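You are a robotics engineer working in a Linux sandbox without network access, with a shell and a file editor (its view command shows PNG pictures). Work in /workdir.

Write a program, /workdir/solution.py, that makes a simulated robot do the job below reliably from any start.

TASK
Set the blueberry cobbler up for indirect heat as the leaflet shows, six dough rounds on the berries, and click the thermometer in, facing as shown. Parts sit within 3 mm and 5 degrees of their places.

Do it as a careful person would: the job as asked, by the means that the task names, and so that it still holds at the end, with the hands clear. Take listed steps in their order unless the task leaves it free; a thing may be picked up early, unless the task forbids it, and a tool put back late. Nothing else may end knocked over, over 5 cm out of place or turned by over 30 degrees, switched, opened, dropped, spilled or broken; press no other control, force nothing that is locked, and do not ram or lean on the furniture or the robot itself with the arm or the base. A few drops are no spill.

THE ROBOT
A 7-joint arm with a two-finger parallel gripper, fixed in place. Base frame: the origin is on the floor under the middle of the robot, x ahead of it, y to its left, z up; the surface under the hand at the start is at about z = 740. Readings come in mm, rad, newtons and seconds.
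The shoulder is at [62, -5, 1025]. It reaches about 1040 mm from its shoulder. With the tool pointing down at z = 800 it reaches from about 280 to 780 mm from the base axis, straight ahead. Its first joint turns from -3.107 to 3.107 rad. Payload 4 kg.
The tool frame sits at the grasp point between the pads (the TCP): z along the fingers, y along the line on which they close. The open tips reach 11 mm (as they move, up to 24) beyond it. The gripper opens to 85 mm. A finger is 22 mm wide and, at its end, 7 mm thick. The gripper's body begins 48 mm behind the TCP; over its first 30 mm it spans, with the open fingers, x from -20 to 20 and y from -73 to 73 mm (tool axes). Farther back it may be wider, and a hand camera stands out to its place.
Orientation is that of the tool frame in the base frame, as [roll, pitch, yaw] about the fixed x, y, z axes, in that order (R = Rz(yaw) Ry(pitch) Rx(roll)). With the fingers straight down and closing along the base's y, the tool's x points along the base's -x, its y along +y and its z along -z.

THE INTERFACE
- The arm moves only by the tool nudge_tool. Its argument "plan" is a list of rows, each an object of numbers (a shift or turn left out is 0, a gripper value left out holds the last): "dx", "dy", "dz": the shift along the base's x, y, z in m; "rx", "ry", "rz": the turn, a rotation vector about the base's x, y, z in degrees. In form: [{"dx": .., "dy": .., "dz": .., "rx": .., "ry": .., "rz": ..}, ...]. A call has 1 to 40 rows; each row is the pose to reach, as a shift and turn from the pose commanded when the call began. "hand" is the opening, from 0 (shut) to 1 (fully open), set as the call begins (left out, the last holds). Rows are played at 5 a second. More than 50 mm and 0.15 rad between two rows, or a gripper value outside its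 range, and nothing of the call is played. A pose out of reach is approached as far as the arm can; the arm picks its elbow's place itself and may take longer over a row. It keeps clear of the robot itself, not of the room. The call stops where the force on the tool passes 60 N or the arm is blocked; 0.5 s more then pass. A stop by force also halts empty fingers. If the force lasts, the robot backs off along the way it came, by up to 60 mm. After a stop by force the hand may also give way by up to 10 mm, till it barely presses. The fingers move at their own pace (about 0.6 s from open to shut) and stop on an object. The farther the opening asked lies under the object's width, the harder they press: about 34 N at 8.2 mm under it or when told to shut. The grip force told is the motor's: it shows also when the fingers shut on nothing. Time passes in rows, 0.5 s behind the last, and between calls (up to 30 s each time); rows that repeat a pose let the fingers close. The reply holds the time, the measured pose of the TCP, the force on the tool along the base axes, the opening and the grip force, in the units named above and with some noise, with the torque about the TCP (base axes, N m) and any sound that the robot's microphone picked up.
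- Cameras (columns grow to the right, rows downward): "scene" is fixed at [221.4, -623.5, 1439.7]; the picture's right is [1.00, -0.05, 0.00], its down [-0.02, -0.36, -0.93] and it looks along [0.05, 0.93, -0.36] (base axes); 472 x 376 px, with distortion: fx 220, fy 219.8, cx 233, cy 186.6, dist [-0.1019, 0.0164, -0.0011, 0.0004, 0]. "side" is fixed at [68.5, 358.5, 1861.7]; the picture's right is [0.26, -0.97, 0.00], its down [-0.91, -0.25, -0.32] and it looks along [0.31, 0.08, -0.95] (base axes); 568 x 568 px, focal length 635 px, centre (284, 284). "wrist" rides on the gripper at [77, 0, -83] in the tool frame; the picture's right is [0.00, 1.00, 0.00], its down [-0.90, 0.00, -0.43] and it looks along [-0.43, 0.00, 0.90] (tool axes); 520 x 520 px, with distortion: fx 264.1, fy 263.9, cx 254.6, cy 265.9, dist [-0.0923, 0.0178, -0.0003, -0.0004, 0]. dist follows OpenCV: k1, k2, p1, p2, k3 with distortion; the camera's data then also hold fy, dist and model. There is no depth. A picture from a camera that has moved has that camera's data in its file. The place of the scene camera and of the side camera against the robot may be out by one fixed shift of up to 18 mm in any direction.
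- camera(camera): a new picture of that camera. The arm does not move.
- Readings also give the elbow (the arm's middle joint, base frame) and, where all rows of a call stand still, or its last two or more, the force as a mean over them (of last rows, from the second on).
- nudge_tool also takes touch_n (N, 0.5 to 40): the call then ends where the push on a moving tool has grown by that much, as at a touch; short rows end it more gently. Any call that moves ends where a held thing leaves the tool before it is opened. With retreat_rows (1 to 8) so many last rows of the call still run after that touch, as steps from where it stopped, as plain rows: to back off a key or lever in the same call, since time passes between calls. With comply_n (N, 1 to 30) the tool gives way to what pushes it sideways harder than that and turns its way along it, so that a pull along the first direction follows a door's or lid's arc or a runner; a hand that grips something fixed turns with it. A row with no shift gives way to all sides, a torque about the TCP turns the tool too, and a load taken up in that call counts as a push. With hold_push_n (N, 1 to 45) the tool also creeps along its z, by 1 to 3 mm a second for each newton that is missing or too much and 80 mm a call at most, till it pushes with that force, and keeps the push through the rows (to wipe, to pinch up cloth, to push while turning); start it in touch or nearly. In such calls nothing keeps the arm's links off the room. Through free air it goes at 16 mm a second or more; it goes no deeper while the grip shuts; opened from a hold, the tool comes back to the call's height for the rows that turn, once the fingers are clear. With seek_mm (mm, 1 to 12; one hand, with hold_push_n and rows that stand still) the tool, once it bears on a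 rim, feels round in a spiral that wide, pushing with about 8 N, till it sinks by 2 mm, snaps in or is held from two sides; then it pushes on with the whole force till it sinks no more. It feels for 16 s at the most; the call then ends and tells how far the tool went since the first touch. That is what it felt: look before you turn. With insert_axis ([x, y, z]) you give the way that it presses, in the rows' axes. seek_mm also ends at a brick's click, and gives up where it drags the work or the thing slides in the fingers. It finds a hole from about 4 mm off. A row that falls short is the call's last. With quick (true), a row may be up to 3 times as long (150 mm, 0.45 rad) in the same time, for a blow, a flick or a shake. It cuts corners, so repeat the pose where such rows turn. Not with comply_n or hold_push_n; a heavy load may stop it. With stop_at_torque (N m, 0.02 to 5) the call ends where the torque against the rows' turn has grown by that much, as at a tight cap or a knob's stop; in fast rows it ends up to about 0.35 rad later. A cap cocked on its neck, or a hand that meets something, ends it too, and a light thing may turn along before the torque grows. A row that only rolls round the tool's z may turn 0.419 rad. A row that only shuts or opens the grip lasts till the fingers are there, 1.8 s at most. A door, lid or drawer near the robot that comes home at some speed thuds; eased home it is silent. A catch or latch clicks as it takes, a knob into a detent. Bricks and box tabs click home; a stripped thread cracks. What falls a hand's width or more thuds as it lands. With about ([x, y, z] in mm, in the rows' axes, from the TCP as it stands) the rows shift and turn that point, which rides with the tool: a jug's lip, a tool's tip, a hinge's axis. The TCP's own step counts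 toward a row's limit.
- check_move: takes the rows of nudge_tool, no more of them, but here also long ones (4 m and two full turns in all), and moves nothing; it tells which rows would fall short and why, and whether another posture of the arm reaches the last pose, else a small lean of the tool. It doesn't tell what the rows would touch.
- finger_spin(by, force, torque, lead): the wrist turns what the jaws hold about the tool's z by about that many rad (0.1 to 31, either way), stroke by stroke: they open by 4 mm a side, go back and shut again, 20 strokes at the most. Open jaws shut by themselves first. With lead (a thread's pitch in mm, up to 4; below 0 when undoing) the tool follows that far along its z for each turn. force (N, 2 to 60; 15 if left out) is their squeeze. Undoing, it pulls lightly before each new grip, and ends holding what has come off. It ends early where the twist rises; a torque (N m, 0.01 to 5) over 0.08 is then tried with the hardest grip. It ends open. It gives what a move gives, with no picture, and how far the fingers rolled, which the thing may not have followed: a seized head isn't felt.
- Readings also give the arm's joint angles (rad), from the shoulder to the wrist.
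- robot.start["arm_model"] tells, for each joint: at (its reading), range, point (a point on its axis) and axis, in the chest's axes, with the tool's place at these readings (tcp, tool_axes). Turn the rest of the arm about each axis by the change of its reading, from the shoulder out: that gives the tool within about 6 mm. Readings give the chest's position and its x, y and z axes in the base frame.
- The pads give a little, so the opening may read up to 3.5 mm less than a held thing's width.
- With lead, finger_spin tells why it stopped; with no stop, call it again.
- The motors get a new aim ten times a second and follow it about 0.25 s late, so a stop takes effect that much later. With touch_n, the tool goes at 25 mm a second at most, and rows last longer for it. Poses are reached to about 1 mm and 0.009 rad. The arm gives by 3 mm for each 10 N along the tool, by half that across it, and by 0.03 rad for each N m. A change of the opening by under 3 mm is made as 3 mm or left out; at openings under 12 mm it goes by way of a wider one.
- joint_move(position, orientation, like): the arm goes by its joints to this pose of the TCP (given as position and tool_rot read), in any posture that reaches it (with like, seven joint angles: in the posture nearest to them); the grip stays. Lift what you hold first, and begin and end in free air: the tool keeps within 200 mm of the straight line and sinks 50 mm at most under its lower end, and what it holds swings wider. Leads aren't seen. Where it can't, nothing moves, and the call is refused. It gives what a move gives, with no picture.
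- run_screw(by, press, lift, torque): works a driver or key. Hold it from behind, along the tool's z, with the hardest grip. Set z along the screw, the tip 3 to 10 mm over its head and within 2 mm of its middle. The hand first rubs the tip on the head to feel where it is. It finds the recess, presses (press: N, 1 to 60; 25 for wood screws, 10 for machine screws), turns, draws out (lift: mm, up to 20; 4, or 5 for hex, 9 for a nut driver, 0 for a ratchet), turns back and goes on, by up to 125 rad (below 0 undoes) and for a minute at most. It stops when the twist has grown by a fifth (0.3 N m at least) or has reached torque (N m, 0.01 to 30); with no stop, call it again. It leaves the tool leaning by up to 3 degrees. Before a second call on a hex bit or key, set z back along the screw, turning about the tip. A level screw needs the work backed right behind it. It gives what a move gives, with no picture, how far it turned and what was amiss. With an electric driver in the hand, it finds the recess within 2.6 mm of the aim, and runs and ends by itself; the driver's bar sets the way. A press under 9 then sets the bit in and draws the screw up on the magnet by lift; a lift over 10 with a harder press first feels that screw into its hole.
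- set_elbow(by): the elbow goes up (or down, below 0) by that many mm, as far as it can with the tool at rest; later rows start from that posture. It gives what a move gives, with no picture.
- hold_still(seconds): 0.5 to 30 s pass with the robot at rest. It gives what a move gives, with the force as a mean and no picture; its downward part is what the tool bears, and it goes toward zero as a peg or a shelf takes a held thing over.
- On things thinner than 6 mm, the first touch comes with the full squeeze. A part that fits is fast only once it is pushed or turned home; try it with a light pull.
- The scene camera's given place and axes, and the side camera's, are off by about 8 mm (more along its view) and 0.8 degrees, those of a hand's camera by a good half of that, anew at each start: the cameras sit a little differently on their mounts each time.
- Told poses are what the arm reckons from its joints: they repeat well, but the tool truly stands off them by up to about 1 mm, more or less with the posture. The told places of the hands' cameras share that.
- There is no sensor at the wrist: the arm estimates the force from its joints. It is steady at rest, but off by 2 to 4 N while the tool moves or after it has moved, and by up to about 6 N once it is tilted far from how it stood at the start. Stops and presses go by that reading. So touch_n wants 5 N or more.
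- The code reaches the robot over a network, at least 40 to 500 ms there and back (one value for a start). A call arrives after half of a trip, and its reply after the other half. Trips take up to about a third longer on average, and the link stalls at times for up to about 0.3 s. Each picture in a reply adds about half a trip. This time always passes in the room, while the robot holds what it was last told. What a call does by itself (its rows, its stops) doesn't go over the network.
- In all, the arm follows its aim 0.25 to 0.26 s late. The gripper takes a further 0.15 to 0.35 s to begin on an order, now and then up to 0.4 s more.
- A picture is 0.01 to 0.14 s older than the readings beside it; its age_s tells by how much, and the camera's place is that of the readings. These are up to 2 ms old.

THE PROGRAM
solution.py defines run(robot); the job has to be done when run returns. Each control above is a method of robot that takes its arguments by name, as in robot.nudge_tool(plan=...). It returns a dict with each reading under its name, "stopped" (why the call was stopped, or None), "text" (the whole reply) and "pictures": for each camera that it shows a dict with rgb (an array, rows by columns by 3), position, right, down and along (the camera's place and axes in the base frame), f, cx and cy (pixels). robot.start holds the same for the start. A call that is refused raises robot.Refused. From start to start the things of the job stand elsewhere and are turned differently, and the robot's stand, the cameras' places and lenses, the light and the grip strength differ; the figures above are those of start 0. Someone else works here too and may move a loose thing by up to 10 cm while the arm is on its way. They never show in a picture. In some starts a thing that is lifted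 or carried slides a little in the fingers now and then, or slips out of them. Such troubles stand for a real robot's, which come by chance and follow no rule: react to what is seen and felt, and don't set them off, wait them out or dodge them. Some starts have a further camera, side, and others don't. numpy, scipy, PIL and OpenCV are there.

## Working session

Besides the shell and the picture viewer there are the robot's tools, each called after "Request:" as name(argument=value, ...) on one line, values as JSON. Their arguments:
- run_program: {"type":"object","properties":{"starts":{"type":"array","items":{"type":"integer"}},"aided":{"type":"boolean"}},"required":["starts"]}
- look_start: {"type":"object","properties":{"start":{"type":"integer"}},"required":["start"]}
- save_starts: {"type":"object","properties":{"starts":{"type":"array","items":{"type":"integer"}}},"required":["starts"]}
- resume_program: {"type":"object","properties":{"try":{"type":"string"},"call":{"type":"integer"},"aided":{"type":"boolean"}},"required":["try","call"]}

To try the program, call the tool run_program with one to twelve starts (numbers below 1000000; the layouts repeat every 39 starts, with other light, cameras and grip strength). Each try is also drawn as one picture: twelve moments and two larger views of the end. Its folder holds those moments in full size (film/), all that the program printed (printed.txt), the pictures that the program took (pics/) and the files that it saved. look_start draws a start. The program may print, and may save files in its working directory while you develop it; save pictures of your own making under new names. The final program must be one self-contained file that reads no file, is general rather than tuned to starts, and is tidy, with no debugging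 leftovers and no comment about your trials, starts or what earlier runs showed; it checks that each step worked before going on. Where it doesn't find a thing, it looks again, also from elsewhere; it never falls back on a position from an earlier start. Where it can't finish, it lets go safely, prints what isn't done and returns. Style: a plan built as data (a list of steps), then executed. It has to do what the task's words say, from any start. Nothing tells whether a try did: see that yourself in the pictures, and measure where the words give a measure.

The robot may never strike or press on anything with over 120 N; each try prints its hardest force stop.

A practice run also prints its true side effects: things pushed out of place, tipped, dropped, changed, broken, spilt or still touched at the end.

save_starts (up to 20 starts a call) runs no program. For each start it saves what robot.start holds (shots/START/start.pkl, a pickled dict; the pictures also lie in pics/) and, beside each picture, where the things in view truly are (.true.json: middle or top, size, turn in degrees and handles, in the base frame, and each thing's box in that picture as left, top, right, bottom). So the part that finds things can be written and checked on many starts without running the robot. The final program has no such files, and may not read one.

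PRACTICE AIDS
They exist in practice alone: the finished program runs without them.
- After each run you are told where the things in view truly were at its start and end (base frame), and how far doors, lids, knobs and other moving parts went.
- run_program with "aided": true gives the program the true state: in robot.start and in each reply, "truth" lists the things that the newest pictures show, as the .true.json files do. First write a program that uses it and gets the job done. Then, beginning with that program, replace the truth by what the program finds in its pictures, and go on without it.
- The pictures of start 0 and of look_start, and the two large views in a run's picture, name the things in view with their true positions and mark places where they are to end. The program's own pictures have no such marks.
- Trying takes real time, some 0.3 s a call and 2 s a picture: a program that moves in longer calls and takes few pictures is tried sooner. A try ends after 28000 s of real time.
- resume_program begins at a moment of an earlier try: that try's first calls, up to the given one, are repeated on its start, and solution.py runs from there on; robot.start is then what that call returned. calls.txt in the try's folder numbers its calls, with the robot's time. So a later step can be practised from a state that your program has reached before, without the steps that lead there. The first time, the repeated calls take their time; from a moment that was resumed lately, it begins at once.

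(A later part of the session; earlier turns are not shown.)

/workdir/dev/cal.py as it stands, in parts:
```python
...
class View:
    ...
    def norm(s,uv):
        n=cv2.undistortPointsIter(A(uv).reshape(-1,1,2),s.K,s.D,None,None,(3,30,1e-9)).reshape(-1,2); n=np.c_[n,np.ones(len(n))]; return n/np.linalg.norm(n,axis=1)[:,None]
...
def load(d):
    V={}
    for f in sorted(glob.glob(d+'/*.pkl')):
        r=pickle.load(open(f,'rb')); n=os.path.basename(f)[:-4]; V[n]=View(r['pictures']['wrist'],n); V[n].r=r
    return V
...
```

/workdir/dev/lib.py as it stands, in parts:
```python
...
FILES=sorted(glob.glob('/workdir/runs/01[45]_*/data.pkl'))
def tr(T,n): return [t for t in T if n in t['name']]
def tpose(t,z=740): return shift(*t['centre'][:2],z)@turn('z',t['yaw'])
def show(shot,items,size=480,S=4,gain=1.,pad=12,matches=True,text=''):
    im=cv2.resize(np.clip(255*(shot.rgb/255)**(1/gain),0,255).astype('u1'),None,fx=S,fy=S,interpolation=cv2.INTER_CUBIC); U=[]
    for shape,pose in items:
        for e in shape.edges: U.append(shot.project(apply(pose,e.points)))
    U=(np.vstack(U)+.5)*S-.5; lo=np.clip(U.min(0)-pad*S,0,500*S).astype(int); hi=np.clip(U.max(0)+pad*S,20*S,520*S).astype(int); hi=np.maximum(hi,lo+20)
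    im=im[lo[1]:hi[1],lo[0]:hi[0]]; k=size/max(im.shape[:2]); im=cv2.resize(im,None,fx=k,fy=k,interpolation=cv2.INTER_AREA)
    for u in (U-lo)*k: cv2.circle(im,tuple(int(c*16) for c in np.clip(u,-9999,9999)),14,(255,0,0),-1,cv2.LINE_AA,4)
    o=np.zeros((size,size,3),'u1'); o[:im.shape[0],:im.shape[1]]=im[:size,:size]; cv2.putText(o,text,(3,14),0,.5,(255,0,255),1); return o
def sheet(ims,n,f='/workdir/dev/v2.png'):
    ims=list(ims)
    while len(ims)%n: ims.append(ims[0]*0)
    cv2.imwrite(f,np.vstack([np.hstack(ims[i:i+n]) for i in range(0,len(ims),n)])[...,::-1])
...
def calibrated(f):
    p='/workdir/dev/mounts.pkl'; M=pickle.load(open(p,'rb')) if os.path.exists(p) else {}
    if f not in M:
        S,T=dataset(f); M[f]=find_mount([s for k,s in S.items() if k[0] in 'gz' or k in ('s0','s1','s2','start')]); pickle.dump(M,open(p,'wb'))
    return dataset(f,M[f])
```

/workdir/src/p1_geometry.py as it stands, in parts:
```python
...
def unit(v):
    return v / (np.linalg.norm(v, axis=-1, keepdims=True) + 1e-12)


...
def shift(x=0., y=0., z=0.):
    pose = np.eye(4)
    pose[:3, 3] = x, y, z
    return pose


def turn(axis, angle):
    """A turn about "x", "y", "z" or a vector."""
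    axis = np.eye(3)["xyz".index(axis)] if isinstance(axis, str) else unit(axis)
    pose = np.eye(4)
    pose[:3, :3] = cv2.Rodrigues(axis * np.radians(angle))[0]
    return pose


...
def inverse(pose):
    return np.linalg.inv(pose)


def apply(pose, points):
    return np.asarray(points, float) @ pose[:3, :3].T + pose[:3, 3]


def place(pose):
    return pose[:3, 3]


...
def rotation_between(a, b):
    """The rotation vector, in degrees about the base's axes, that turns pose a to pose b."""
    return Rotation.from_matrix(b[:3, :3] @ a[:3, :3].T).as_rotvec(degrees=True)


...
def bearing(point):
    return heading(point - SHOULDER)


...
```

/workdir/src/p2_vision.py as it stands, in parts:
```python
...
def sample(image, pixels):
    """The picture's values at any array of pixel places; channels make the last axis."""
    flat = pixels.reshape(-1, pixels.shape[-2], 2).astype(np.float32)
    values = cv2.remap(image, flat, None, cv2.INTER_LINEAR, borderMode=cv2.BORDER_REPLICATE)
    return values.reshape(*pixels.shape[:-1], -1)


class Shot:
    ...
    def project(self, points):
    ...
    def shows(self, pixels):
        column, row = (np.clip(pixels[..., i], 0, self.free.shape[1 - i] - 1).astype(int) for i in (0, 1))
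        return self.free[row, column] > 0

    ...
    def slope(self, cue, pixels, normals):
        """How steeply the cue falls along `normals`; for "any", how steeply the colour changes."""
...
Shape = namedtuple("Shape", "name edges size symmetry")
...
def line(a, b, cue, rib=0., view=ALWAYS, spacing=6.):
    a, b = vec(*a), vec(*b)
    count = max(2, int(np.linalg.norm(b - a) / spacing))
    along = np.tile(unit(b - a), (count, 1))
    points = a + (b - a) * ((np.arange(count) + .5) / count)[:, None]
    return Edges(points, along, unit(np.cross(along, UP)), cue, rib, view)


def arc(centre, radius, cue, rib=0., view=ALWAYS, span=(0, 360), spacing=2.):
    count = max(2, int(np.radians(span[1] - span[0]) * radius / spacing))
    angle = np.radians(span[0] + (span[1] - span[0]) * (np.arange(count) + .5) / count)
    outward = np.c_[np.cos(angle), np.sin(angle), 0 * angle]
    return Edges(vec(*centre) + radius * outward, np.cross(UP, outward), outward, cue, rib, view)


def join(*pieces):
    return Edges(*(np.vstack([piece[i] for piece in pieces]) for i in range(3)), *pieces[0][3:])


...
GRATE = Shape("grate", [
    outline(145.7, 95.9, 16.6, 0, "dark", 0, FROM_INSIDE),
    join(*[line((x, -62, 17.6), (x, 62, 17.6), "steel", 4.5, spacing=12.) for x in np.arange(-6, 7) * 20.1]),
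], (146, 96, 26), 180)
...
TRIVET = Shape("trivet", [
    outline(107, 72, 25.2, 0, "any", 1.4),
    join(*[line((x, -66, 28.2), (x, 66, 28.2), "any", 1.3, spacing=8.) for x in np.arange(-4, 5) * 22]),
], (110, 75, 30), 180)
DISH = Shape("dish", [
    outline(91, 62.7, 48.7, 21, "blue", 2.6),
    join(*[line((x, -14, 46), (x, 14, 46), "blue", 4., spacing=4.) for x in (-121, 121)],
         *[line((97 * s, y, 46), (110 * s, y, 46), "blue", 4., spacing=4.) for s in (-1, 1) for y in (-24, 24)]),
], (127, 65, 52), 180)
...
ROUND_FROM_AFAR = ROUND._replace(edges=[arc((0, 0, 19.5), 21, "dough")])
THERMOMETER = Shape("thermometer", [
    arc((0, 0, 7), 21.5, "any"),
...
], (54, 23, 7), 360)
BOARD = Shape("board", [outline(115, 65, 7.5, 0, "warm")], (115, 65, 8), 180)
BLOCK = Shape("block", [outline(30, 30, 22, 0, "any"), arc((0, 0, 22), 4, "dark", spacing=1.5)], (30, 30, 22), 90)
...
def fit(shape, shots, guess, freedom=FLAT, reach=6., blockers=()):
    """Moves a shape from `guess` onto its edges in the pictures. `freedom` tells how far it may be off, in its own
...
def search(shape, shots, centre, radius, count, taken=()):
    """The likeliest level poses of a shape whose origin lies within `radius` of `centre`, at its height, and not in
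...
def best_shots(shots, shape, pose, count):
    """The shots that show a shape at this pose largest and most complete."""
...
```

View /workdir/dev/v2.png

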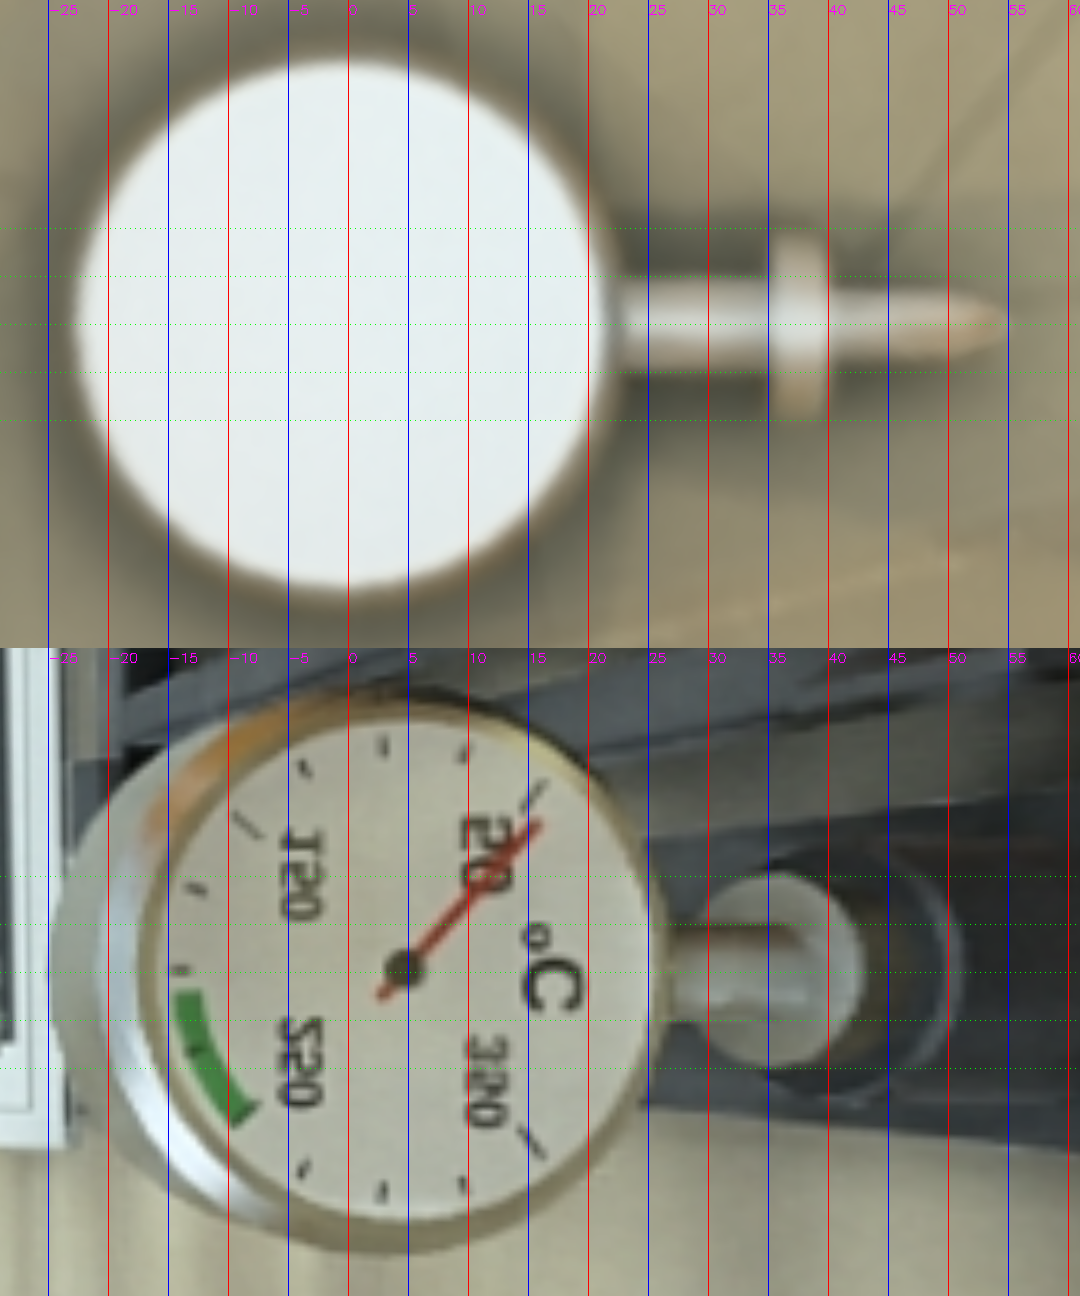

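```bash
cd /workdir/dev; python3 - <<'EOF'
p='/workdir/src/p2_vision.py'; s=open(p).read()
a=s.index('THERMOMETER = Shape'); b=s.index('BOARD = Shape')
s=s[:a]+'''DIAL = Shape("dial", [arc((0, 0, 7), 21.3, "any")], (23, 23, 7), 0)
STEM = [line((25, 0, 0), (34, 0, 0), "any", 3.8, spacing=.7), line((42, 0, 0), (51, 0, 0), "any", 2.8, spacing=.7),
        join(*[line((38, 4.5 * s, 1), (38, 7.5 * s, 1), "any", 2.3, spacing=.5) for s in (-1, 1)])]
THERMOMETER = Shape("thermometer", DIAL.edges + STEM, (54, 23, 7), 360)
'''+s[b:]
open(p,'w').write(s)
EOF
cat > t14.py <<'EOF'
from lib import *
def moved(shape,pose,symmetry=180):
    return shape._replace(symmetry=symmetry,edges=[e._replace(points=apply(pose,e.points),along=e.along@pose[:3,:3].T,outward=e.outward@pose[:3,:3].T) for e in shape.edges])
def aim_stem(shots,dial):
    poses=np.array([dial@turn('z',a)@turn('y',b) for a in range(0,360,3) for b in (-12,-6,0,6,12)])
    total=0
    for shot in shots:
        parts=[]
        for e in STEM:
            P=np.einsum('nij,kj->nki',poses[:,:3,:3],e.points)+poses[:,None,:3,3]
            side=unit(np.cross(np.einsum('nij,kj->nki',poses[:,:3,:3],e.along),P-shot.eye))*(e.rib+2.2)
            c,l,r=(sample(shot.rgb,shot.project(P+k*side)) for k in (0,1,-1))
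            v=np.maximum(((c-l)*(c-r)).sum(-1),0)**.5/(c+l+r).mean(-1)*3
            parts.append((np.minimum(v,.6)*shot.shows(shot.project(P))).mean(1))
        total=total+np.mean(np.sqrt(parts),0)**2/len(shots)
    return poses[total.argmax()],total.max()
def plain(shots,pose):
    P=apply(pose,np.vstack([arc((0,0,7),r,'').points for r in (3,7,11,15)]))
    return np.mean([np.mean(s.slope('any',s.project(P)[:,None],np.tile([.7,.7],(len(P),1)))) for s in shots])
if __name__=='__main__':
  ims=[]
  for f in FILES:
    S,T=calibrated(f); G=tpose(tr(T,'baking')[0]); out=f[-16:-9]
    V=[s for k,s in S.items() if k[0] in 'gz' or k in ('s0','s1','s2','start') or (k=='shield' and 'start3/' in f)]
    taken=[(G,GRATE.size)]+[(tpose(tr(T,n)[0]),s.size) for n,s in (('dish',DISH),('trivet',TRIVET))]+[(tpose(t),(20,20)) for t in tr(T,'round')]
    t=tr(T,'thermo')[0]; g=shift(*t['centre'])@turn('z',t['yaw']+90)@turn('y',90-t['tilt'])@shift(-15.5)
    t0=time.time(); R=[]
    for lie,sym,n in ((shift(z=9),0,4),(shift(z=18)@turn('y',-45),360,4)):
        for p in search(moved(DIAL,lie,sym),V,place(G),560,n,taken):
            sh=best_shots(V,DIAL,p@lie,2); r=fit(DIAL,sh,p@lie,vec(10,10,5,5,5,.01),4.); p,v=aim_stem(sh,r.pose); R.append((r.support*v,p,r.support,v,plain(sh,p)))
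    print(out,' '.join('[%3.0f %3.0f s%.2f v%.2f p%.0f]'%(*gap(r[1],g),*r[2:]) for r in R),round(time.time()-t0,1))
    p=min(R,key=lambda r:gap(r[1],g)[0])[1]; sh=[S['thermo']]+best_shots(V,THERMOMETER,p,1)
    p,v=aim_stem(sh,fit(DIAL,sh,p,vec(10,10,5,5,5,.01),4.).pose)
    r=fit(THERMOMETER,sh,p,vec(10,10,5,2,2,5),3.); d=inverse(g)@r.pose
    print('    ',place(d),rotation_between(np.eye(4),d),round(r.support,2),round(v,2))
    ims.append(show(S['thermo'],[(THERMOMETER,r.pose)],300,pad=10))
  sheet(ims,6)
EOF
python3 t14.py
```

```text
_start0 [  2  11 s0.90 v0.59 p2] [690 145 s0.38 v0.19 p5] [421 121 s0.64 v0.11 p3] [ 78 143 s0.57 v0.12 p1] [419 140 s0.51 v0.11 p3] [433 107 s0.21 v0.09 p2] [289  94 s0.37 v0.05 p3] [447  70 s0.31 v0.25 p2] 2.3
     [ 0.59 -0.72 -1.56] [ 6.84  0.78 -0.68] 0.83 0.56
_start3 [659  65 s0.71 v0.08 p8] [154 151 s0.35 v0.32 p3] [659  98 s0.69 v0.11 p5] [935  40 s0.69 v0.22 p4] [147 130 s0.42 v0.17 p3] [629 133 s0.40 v0.07 p3] [889  44 s0.39 v0.15 p3] [618 142 s0.38 v0.23 p9] 2.7
     [ 62.69 124.3  -48.7 ] [ -54.62  -19.94 -124.71] 0.21 0.25
start40 [  1 159 s0.86 v0.34 p0] [713 165 s0.42 v0.22 p7] [649 150 s0.56 v0.21 p4] [588 106 s0.32 v0.19 p5] [691 143 s0.52 v0.22 p6] [695 179 s0.53 v0.32 p7] [730  48 s0.56 v0.06 p3] [713 139 s0.55 v0.13 p2] 2.8
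     [ 0.22 -0.58 -0.89] [ 0.08 -8.83 -0.82] 0.73 0.34
start41 [  1   9 s0.92 v0.51 p1] [898  20 s0.83 v0.24 p3] [743  95 s0.55 v0.25 p9] [887  17 s0.67 v0.22 p3] [896 145 s0.30 v0.17 p2] [968  42 s0.59 v0.20 p8] [948 142 s0.36 v0.19 p10] [866 135 s0.40 v0.19 p2] 2.8
     [-0.14 -0.15 -1.81] [0.5  0.44 0.08] 0.92 0.56
start43 [  2  14 s0.92 v0.41 p1] [981  78 s0.51 v0.17 p11] [961  59 s0.65 v0.12 p10] [367  83 s0.24 v0.20 p1] [974 109 s0.65 v0.40 p8] [944  98 s0.43 v0.36 p10] [937 112 s0.38 v0.32 p9] [950  65 s0.38 v0.43 p9] 2.7
     [-0.96  0.42 -2.  ] [ 4.22 -1.86 -0.09] 0.94 0.56
start44 [  1   5 s0.91 v0.46 p0] [714 171 s0.49 v0.18 p5] [354 162 s0.46 v0.37 p3] [211  48 s0.24 v0.19 p1] [482 130 s0.26 v0.27 p3] [680 113 s0.59 v0.24 p9] [796 124 s0.28 v0.09 p3] [733 139 s0.85 v0.28 p11] 2.8
     [-1.25  0.   -0.82] [ 3.52  0.17 -0.78] 0.92 0.53
start45 [  1   4 s0.82 v0.45 p1] [898  42 s0.74 v0.22 p6] [746 154 s0.66 v0.06 p5] [721  85 s0.47 v0.08 p1] [972 105 s0.42 v0.33 p10] [718  60 s0.77 v0.05 p4] [955  68 s0.43 v0.15 p10] [701 116 s0.30 v0.06 p1] 2.6
     [-0.05  0.61 -0.02] [ 1.41 -0.08 -0.39] 0.9 0.55
start47 [  2   5 s0.86 v0.52 p1] [353  35 s0.59 v0.26 p6] [580  42 s0.34 v0.15 p1] [118  33 s0.09 v0.26 p1] [680  51 s0.42 v0.11 p4] [698 151 s0.33 v0.13 p2] [590  58 s0.34 v0.25 p1] [386 121 s0.53 v0.41 p8] 2.6
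     [ 1.46  0.35 -1.26] [ 1.08 -3.99  0.56] 0.83 0.59
start48 [  2   5 s0.94 v0.32 p1] [ 79  34 s0.52 v0.43 p3] [588  19 s0.52 v0.08 p1] [175 166 s0.20 v0.30 p1] [  6 127 s0.73 v0.19 p2] [897 152 s0.42 v0.29 p5] [ 18  87 s0.24 v0.22 p1] [573 147 s0.31 v0.09 p3] 2.3
     [-1.1  -0.18 -1.13] [ 1.54 -0.46 -0.98] 0.93 0.44
start49 [  1   5 s0.86 v0.38 p0] [631 126 s0.42 v0.11 p1] [381 153 s0.36 v0.27 p4] [387 177 s0.63 v0.33 p3] [ 13 151 s0.41 v0.20 p1] [625 124 s0.36 v0.10 p1] [377  86 s0.31 v0.27 p4] [814 161 s0.35 v0.22 p8] 2.5
     [-1.08 -0.51 -1.45] [ 0.12  4.81 -0.62] 0.97 0.5
start50 [  1  11 s0.98 v0.43 p1] [681 121 s0.51 v0.11 p9] [764  75 s0.58 v0.08 p5] [793  10 s0.52 v0.11 p5] [740 170 s0.40 v0.06 p5] [  9  39 s0.61 v0.31 p2] [754  70 s0.26 v0.08 p3] [656 140 s0.38 v0.11 p6] 2.7
     [0.67 0.13 0.65] [ 0.63 -4.91  0.35] 0.93 0.57
start52 [  0   3 s0.92 v0.23 p1] [749  21 s0.61 v0.11 p4] [760  79 s0.66 v0.13 p4] [837 171 s0.72 v0.20 p5] [845 157 s0.88 v0.14 p6] [910 151 s0.30 v0.23 p9] [ 16 154 s0.36 v0.21 p1] [733  99 s0.05 v0.07 p7] 2.7
     [-0.02  0.02 -0.53] [ 1.73  1.04 -0.07] 0.92 0.37
```

View /workdir/dev/v2.png

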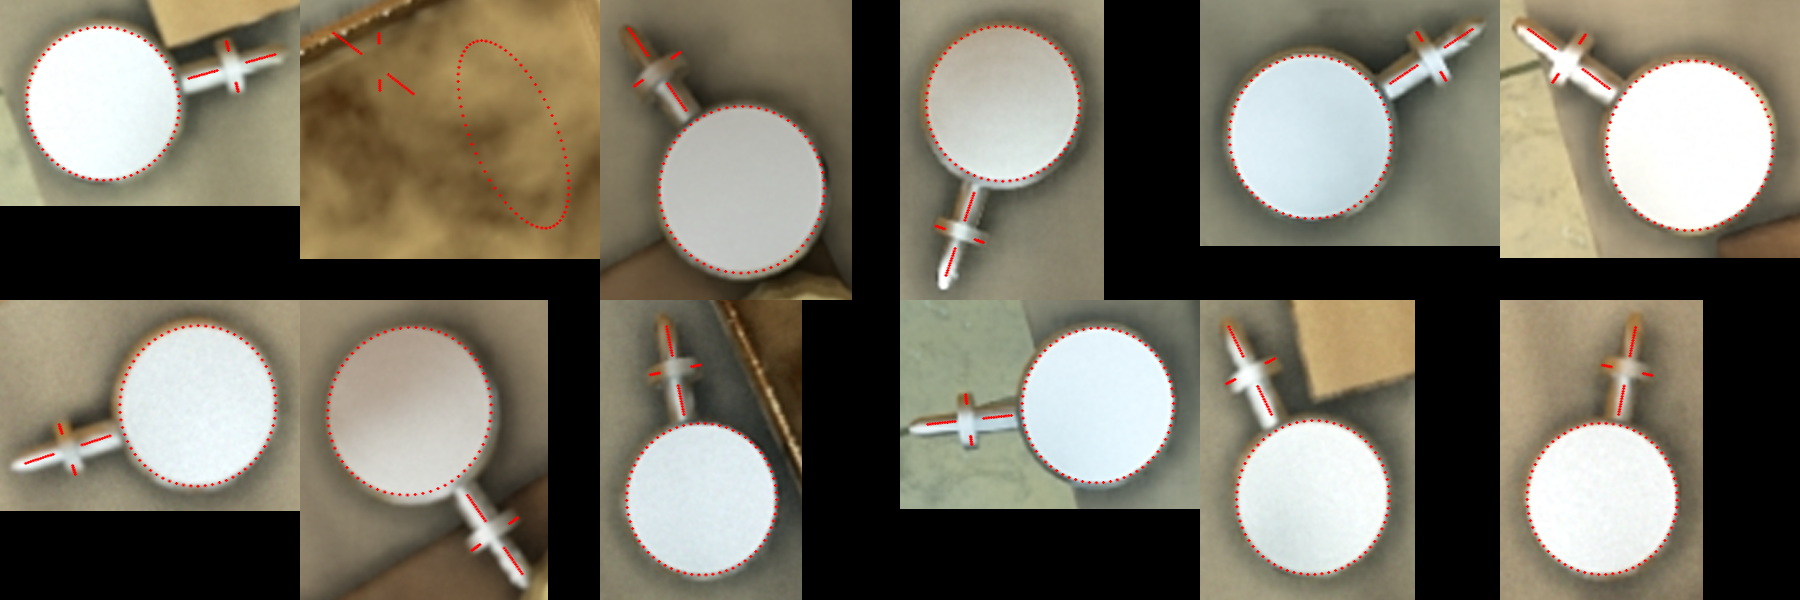

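```bash
cd /workdir/dev; cat > t17.py <<'EOF'
from t14 import *
def plain_discs(shot,radius,height):
    """Poses of plain discs of this radius, near this height, that would look like a patch in the picture."""
    image=cv2.GaussianBlur(shot.rgb,(0,0),.8)
    rough=np.hypot(*(np.linalg.norm(cv2.Sobel(image,cv2.CV_32F,*o,scale=1/8),axis=-1) for o in ((1,0),(0,1))))
    poses=[]
    for limit in (2.5,5):
        calm=cv2.morphologyEx(((rough<limit)&(shot.free>0)).astype(np.uint8),cv2.MORPH_OPEN,np.ones((3,3),np.uint8))
        for c in cv2.findContours(calm,cv2.RETR_LIST,cv2.CHAIN_APPROX_NONE)[0]:
            if not 40<len(c)<400: continue
            rays=shot.rays(c[:,0].astype(float))@shot.pose[:3,:3].T; sight=unit(rays.mean(0)); far=(height-shot.eye[2])/sight[2]
            if not 0<far<600: continue
            u=unit(np.cross(sight,(1,0,0))); v=np.cross(sight,u)
            flat=(rays/(rays@sight)[:,None]*far)@np.c_[u,v]
            (x,y),(minor,major),angle=cv2.fitEllipse(flat.astype(np.float32)); grow=3.5*far/shot.focal[0]
            w=np.exp(-1j*np.radians(angle))*((flat[:,0]-x)+1j*(flat[:,1]-y)); err=np.std(np.hypot(w.real/minor,w.imag/major)*2)
            if err>.06 or not .85<(major+grow)/2/radius<1.15 or minor<.35*major: continue
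            across=u*np.cos(np.radians(angle))+v*np.sin(np.radians(angle)); k=(minor+grow)/(major+grow)
            for s in (-1,1):
                n=-sight*k+s*across*np.sqrt(1-k*k)
                if n[2]>.5: poses.append(shift(*shot.eye+sight*far+x*u+y*v)@turn(np.cross(UP,n),np.degrees(np.arccos(n[2])))@shift(z=-7))
    return poses
ims=[]
for f in FILES:
    S,T=calibrated(f); t=tr(T,'thermo')[0]; g=shift(*t['centre'])@turn('z',t['yaw']+90)@turn('y',90-t['tilt'])@shift(-15.5); out=f[-16:-9]; t0=time.time()
    V=[s for k,s in S.items() if k[0] in 'gz' or k in ('s0','s1','s2','start') or (k=='shield' and 'start3/' in f)]
    R=[]
    for k,s in S.items():
        if s not in V: continue
        for p in plain_discs(s,21.3,760):
            if min(np.linalg.norm(place(p)-x['centre']) for x in tr(T,'round'))<25: continue
            sh=best_shots(V,DIAL,p,2); r=fit(DIAL,sh,p,vec(10,10,5,5,5,.01),4.); p,v=aim_stem(sh,r.pose); R.append((r.support*v,p,r.support,v,k))
    R.sort(key=lambda r:-r[0]); print(out,len(R),' '.join('[%3.0f %3.0f s%.2f v%.2f %s]'%(*gap(r[1],g),*r[2:]) for r in R[:6]),round(time.time()-t0,1))
    if 'start3/' in f:
        for r in R[:2]:
            p=r[1]; sh=[S['thermo'],S['shield']]
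            p,v=aim_stem(sh,fit(DIAL,sh,p,vec(10,10,5,5,5,.01),4.).pose); r=fit(THERMOMETER,sh,p,vec(10,10,5,2,2,5),3.); print(r.pose,r.support,v,apply(r.pose,(15.5,0,0)),t)
            ims+=[show(s,[(THERMOMETER,r.pose)],300,pad=10) for s in sh]
sheet(ims,4)
EOF
python3 t17.py
```

```text
_start0 0  0.5
_start3 0  0.5
start40 15 [  1 159 s0.92 v0.34 z2] [  1 159 s0.90 v0.34 g0] [  1 159 s0.90 v0.34 z2] [  1 159 s0.90 v0.34 z1] [  1 159 s0.90 v0.34 z2] [  1 159 s0.90 v0.34 g3] 1.3
start41 3 [  5   2 s0.93 v0.48 z1] [  5   3 s0.92 v0.49 z2] [  9  34 s0.75 v0.49 z2] 0.7
start43 5 [  2   8 s0.91 v0.42 start] [  2   8 s0.92 v0.42 start] [  2   7 s0.91 v0.42 z1] [  2  12 s0.91 v0.42 z2] [  7  39 s0.69 v0.41 z2] 0.8
start44 17 [  1   5 s0.92 v0.45 s1] [  1   5 s0.92 v0.46 z2] [  1   5 s0.93 v0.45 start] [  1   5 s0.91 v0.46 z2] [  1   5 s0.91 v0.46 z1] [  1   5 s0.91 v0.46 s2] 1.4
start45 4 [  1   4 s0.83 v0.45 z1] [  1   5 s0.82 v0.45 z1] [  1   5 s0.81 v0.45 z2] [  6  34 s0.70 v0.40 z2] 0.7
start47 11 [  2   8 s0.81 v0.57 g0] [  2   8 s0.81 v0.57 g2] [  3  10 s0.81 v0.57 start] [  4  12 s0.77 v0.54 z2] [  3  10 s0.77 v0.53 z1] [  3  11 s0.78 v0.53 s0] 1.0
start48 3 [  2   5 s0.94 v0.32 z2] [  2   4 s0.94 v0.32 z1] [  1  12 s0.82 v0.19 z2] 0.6
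start49 5 [  2   6 s0.95 v0.38 z2] [  1   5 s0.85 v0.40 z1] [  1   6 s0.86 v0.39 z2] [  5  54 s0.72 v0.28 z2] [  4  53 s0.71 v0.27 z2] 0.7
start50 2 [  1   9 s1.00 v0.45 z2] [  4  29 s0.78 v0.47 z2] 0.6
start52 3 [  1   3 s0.93 v0.23 z2] [  3  13 s0.84 v0.23 z1] [  5  40 s0.84 v0.20 z2] 0.6Traceback (most recent call last):
  File "/workdir/dev/t17.py", line 39, in <module>
    sheet(ims,4)
    ~~~~~^^^^^^^
  File "/workdir/dev/lib.py", line 24, in sheet
    cv2.imwrite(f,np.vstack([np.hstack(ims[i:i+n]) for i in range(0,len(ims),n)])[...,::-1])
                  ~~~~~~~~~^^^^^^^^^^^^^^^^^^^^^^^^^^^^^^^^^^^^^^^^^^^^^^^^^^^^^^
    return _nx.concatenate(arrs, 0, dtype=dtype, casting=casting)
           ~~~~~~~~~~~~~~~^^^^^^^^^^^^^^^^^^^^^^^^^^^^^^^^^^^^^^^
ValueError: need at least one array to concatenate
```

View /workdir/dev/v2.png

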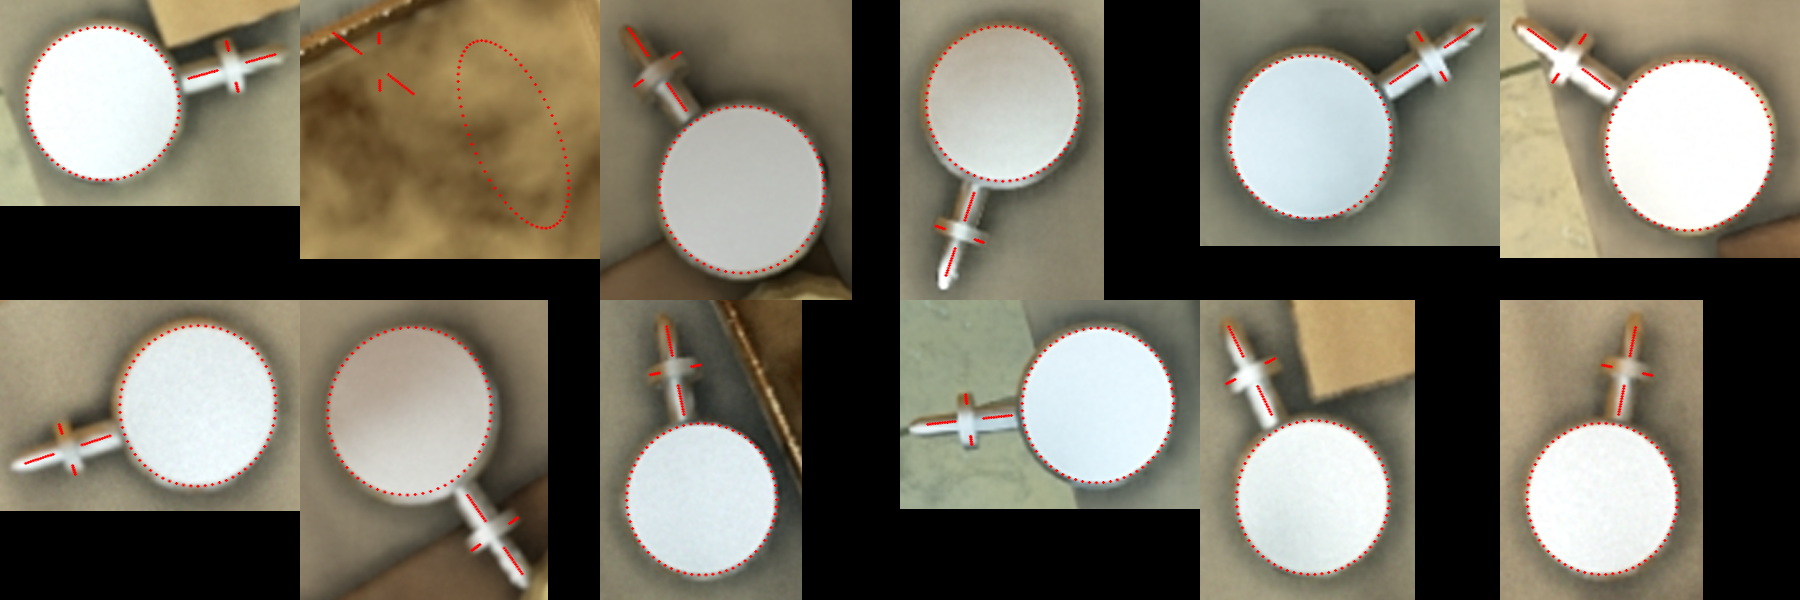

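```bash
cd /workdir/dev; cat > t18.py <<'EOF'
from lib import *
ims=[]
for f in FILES[:2]:
    S,T=calibrated(f); t=tr(T,'thermo')[0]; g=shift(*t['centre'])@turn('z',t['yaw']+90)@turn('y',90-t['tilt'])@shift(-15.5); print(list(S))
    for s in best_shots(S.values(),DIAL,g,6):
        image=cv2.GaussianBlur(s.rgb,(0,0),.8)
        rough=np.hypot(*(np.linalg.norm(cv2.Sobel(image,cv2.CV_32F,*o,scale=1/8),axis=-1) for o in ((1,0),(0,1))))
        import copy; c=copy.copy(s); c.rgb=np.float32(np.stack([rough<2.5,rough<5,rough<10],-1)*(s.free[...,None]*155+100))
        for x in (s,c): ims.append(show(x,[(DIAL._replace(edges=[arc((0,0,7),22,'any',spacing=30)]),g)],200,pad=18,text=[k for k in S if S[k] is s][0]+' %d'%np.linalg.norm(s.eye-place(g))))
sheet(ims,6)
EOF
python3 t18.py
```

```text
['start', 's0', 's1', 's2', 's4', 's5', 's6', 's7', 's8', 'g0', 'g1', 'g2', 'g3', 'g4', 'shield', 'thermo', 'trivet', 'dish', 'round0', 'round1']
['start', 's0', 's1', 's2', 's3', 's4', 's5', 's6', 's7', 's8', 'g0', 'g1', 'g2', 'g3', 'g4', 'shield', 'thermo', 'trivet', 'dish', 'round0', 'round1']
```

View /workdir/dev/v2.png

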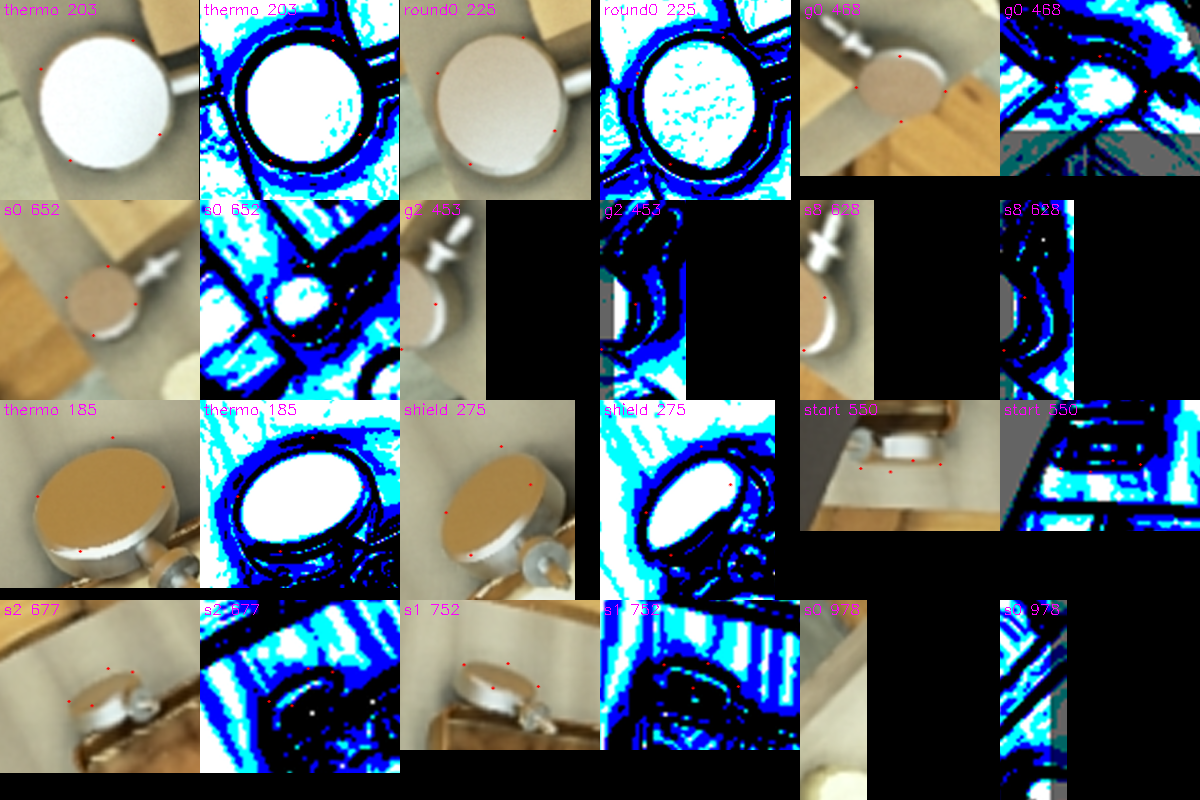

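```bash
cd /workdir/dev; cat > t18.py <<'EOF'
from t14 import *
src=open('t17.py').read(); exec(src[src.index('def plain_discs'):src.index('ims=[]')].replace('n[2]>.5','n[2]>.2').replace('grow=3.5','grow=4.5').replace("            if err>","            if err<.1: print(round(err,3),minor+grow,major+grow)\n            if err>"))
S,T=calibrated(FILES[1]); t=tr(T,'thermo')[0]; ims=[]
for k in ('thermo','shield'):
    for p in plain_discs(S[k],21.3,760):
        sh=[S['thermo'],S['shield']]; print(k,place(p),p[:3,2])
        p,v=aim_stem(sh,fit(DIAL,sh,p,vec(10,10,5,5,5,.01),6.).pose); r=fit(THERMOMETER,sh,p,vec(10,10,5,2,2,5),3.); print('  ',r.pose[:3,0],r.pose[:3,2],r.support,v,apply(r.pose,(15.5,0,0)),t['centre'])
        ims+=[show(s,[(THERMOMETER,r.pose)],300,pad=10) for s in sh]
sheet(ims[:8],4)
EOF
python3 t18.py
```

```text
0.099 10.767032584010595 28.283724268733494
0.025 26.36416452501836 42.44795435045781
0.032 13.891489944576561 15.766725502132713
0.019 27.48732496555854 43.44392515476752
0.091 9.907285846038235 31.396777308745754
thermo [ 851.26 -325.23  754.58] [0.63 0.02 0.78]
   [-0.56 -0.74  0.36] [ 0.55 -0.02  0.83] 0.6709532162983192 0.36757493 [ 841.83 -337.6   764.59] [841.0, -329.0, 767.0]
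thermo [ 861.96 -325.31  757.  ] [-0.9   0.03  0.43]
   [-0.4  -0.8  -0.45] [-0.83  0.11  0.55] 0.3810356690398946 0.37121272 [ 854.41 -336.95  748.73] [841.0, -329.0, 767.0]
thermo [ 851.24 -325.29  754.49] [0.62 0.03 0.79]
   [-0.56 -0.74  0.36] [ 0.55 -0.02  0.83] 0.6657592596398516 0.36796737 [ 841.88 -337.57  764.49] [841.0, -329.0, 767.0]
thermo [ 861.81 -325.24  756.88] [-0.89  0.02  0.45]
   [-0.41 -0.78 -0.47] [-0.83  0.1   0.55] 0.40642021090270514 0.36517638 [ 854.37 -336.76  748.22] [841.0, -329.0, 767.0]
0.075 19.225920039056124 42.74942143523532
0.025 36.98539592589178 41.65676166380682
0.068 20.47026765898336 44.754501705919395
shield [ 591.6  -272.45  756.51] [ 0.49 -0.74  0.45]
   [ 0.08 -0.42 -0.9 ] [ 0.52 -0.75  0.4 ] 0.793615999172993 0.16727585 [ 594.7  -280.9   745.06] [841.0, -329.0, 767.0]
shield [ 592.43 -277.91  753.2 ] [0.38 0.04 0.93]
   [0.12 0.99 0.01] [ 0.36 -0.05  0.93] 0.7879323558678217 0.16701107 [ 591.83 -259.32  748.99] [841.0, -329.0, 767.0]
```

View /workdir/dev/v2.png

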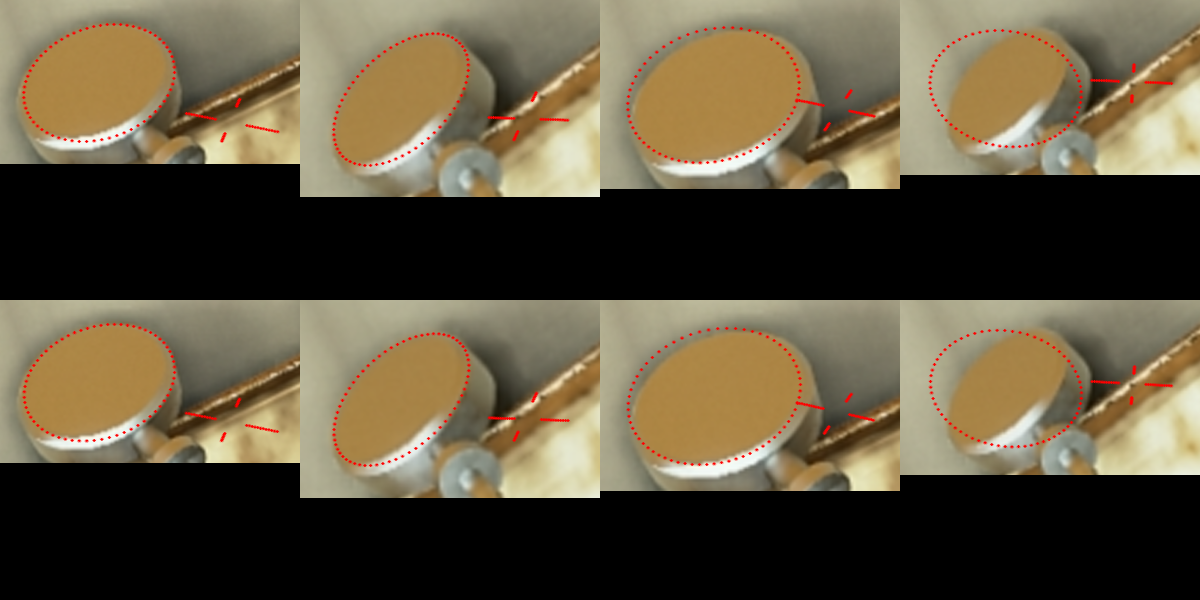

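```bash
cd /workdir/dev
cat > t19.py <<'EOF'
from lib import *
corners=[(-210,0,0),(210,0,0),(210,135,265),(-210,135,265)]
LEAFLET=Shape("leaflet",[line(a,b,"steel",spacing=12.) for a,b in zip(corners,corners[1:]+corners[:1])],(210,30,265),360)
FOOT=LEAFLET._replace(edges=LEAFLET.edges[:1])
ims=[]
for f in FILES:
    S,T=calibrated(f); G=tpose(tr(T,'baking')[0]); out=f[-16:-9]
    V=[s for k,s in S.items() if k[0] in 'gz' or k in ('s0','s1','s2','start')]
    L=tr(T,'leaflet'); g=tpose(L[0])@shift(0,-96.5) if L else G; t0=time.time()
    R=[fit(LEAFLET,best_shots(V,LEAFLET,p,3),p,vec(30,30,3,1,1,10),10.) for p in search(FOOT,V,place(G),300,3,[(G,GRATE.size)])]
    print(out,' '.join('[%s %3.0f s%.2f]'%(place(inverse(g)@r.pose).round(),gap(r.pose,g)[1],r.support) for r in R),round(time.time()-t0,1))
    r=max(R,key=lambda r:r.support); ims.append(show(best_shots(V,LEAFLET,r.pose,1)[0],[(LEAFLET,r.pose)],300))
sheet(ims,6)
import json
for i in range(39):
    st=pickle.load(open(f'/workdir/shots/{i}/start.pkl','rb'))
    for c in ('side','scene','wrist'):
        p=f'/workdir/shots/{i}/pics/000_{c}.true.json'
        if os.path.exists(p):
            L=[t for t in json.load(open(p))['things'] if 'baking' in t['name']]
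            if L: break
    P=vec(*st['position']); g=vec(*L[0]['centre']); print(i,'z%d r%d az%d|g r%d az%d'%(P[2],np.hypot(*(P-SHOULDER)[:2]),bearing(P),np.hypot(*(g-SHOULDER)[:2]),bearing(g)),end='; ')
print(st.keys())
EOF
python3 t19.py
```

```text
_start0 [[0. 2. 2.]   0 s0.95] [[-0.  1.  3.]   0 s0.95] [[-29.   2.   2.]   0 s0.77] 0.9
_start3 [[-0.  1.  4.]   1 s0.98] [[-0.  1.  4.]   1 s0.98] [[11.  1.  4.]   0 s0.80] 0.9
start40 [[-2.  2.  1.]   1 s0.94] [[-2.  2.  1.]   1 s0.94] [[-30.   2.   3.]   1 s0.75] 0.9
start41 [[-2.  2.  0.]   0 s0.87] [[-2.  2.  0.]   0 s0.88] [[ 6.  4. -3.]   1 s0.93] 0.9
start43 [[-1.  1.  2.]   0 s0.95] [[-11.   2.   1.]   0 s0.89] [[-29.   2.   2.]   0 s0.86] 0.9
start44 [[1. 2. 1.]   0 s0.90] [[1. 2. 1.]   0 s0.90] [[42.  2. -0.]   0 s0.78] 0.9
start45 [[1. 1. 4.]   1 s0.93] [[2. 2. 4.]   0 s0.94] [[ 9.  5. -2.]   1 s0.69] 0.9
start47 [[1. 2. 3.]   0 s0.99] [[1. 2. 2.]   0 s0.91] [[1. 2. 3.]   0 s0.99] 0.9
start48 [[2. 0. 5.]   1 s1.00] [[2. 1. 3.]   0 s0.93] [[-28.   0.   5.]   0 s0.80] 0.9
start49 [[0. 1. 5.]   1 s0.94] [[0. 1. 4.]   1 s0.94] [[12.  1.  5.]   0 s0.83] 0.9
start50 [[-0.  1.  3.]   0 s0.96] [[11.  1.  2.]   0 s0.81] [[-2.  3. -1.]   0 s0.91] 0.9
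start52 [[-1.  1.  3.]   1 s0.97] [[-0.  1.  3.]   0 s0.94] [[-17.   2.   1.]   0 s0.84] 0.8
0 z1051 r493 az35|g r702 az46; 1 z1026 r463 az89|g r642 az40; 2 z1044 r462 az96|g r619 az45; 3 z1013 r485 az-18|g r593 az-48; 4 z1075 r434 az69|g r650 az14; 5 z997 r433 az67|g r599 az42; 6 z1076 r405 az26|g r568 az-14; 7 z1039 r493 az-34|g r539 az-52; 8 z1032 r448 az79|g r665 az43; 9 z1051 r400 az-2|g r652 az36; 10 z1086 r426 az59|g r640 az42; 11 z1019 r415 az-37|g r696 az-40; 12 z1003 r418 az48|g r567 az39; 13 z1054 r438 az-72|g r657 az-43; 14 z1059 r414 az4|g r534 az-56; 15 z1036 r422 az-54|g r593 az-48; 16 z1033 r433 az-5|g r651 az-4; 17 z1029 r450 az-13|g r589 az-48; 18 z1091 r421 az53|g r678 az45; 19 z1087 r399 az0|g r717 az43; 20 z1040 r431 az11|g r595 az13; 21 z989 r486 az-20|g r672 az-1; 22 z986 r455 az89|g r614 az46; 23 z1016 r493 az35|g r683 az45; 24 z996 r481 az-69|g r598 az-46; 25 z988 r434 az-56|g r640 az-42; 26 z1066 r494 az-36|g r640 az-42; 27 z1066 r445 az10|g r640 az42; 28 z1054 r417 az-47|g r683 az-46; 29 z1073 r394 az40|g r668 az44; 30 z1056 r452 az-75|g r643 az-43; 31 z1038 r428 az-62|g r587 az-48; 32 z1012 r451 az-19|g r616 az-46; 33 z1015 r415 az44|g r615 az45; 34 z1014 r449 az84|g r653 az40; 35 z1054 r450 az66|g r605 az44; 36 z986 r495 az-40|g r635 az-44; 37 z1047 r405 az2|g r627 az-42; 38 z1016 r402 az16|g r604 az46; dict_keys(['stopped', 'text', 'time_s', 'position', 'tool_rot', 'wrist_force', 'ft_torque', 'opening', 'gripper_force', 'joint angles', 'elbow', 'chest position', 'chest axes', 'pictures', 'arm_model'])
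```

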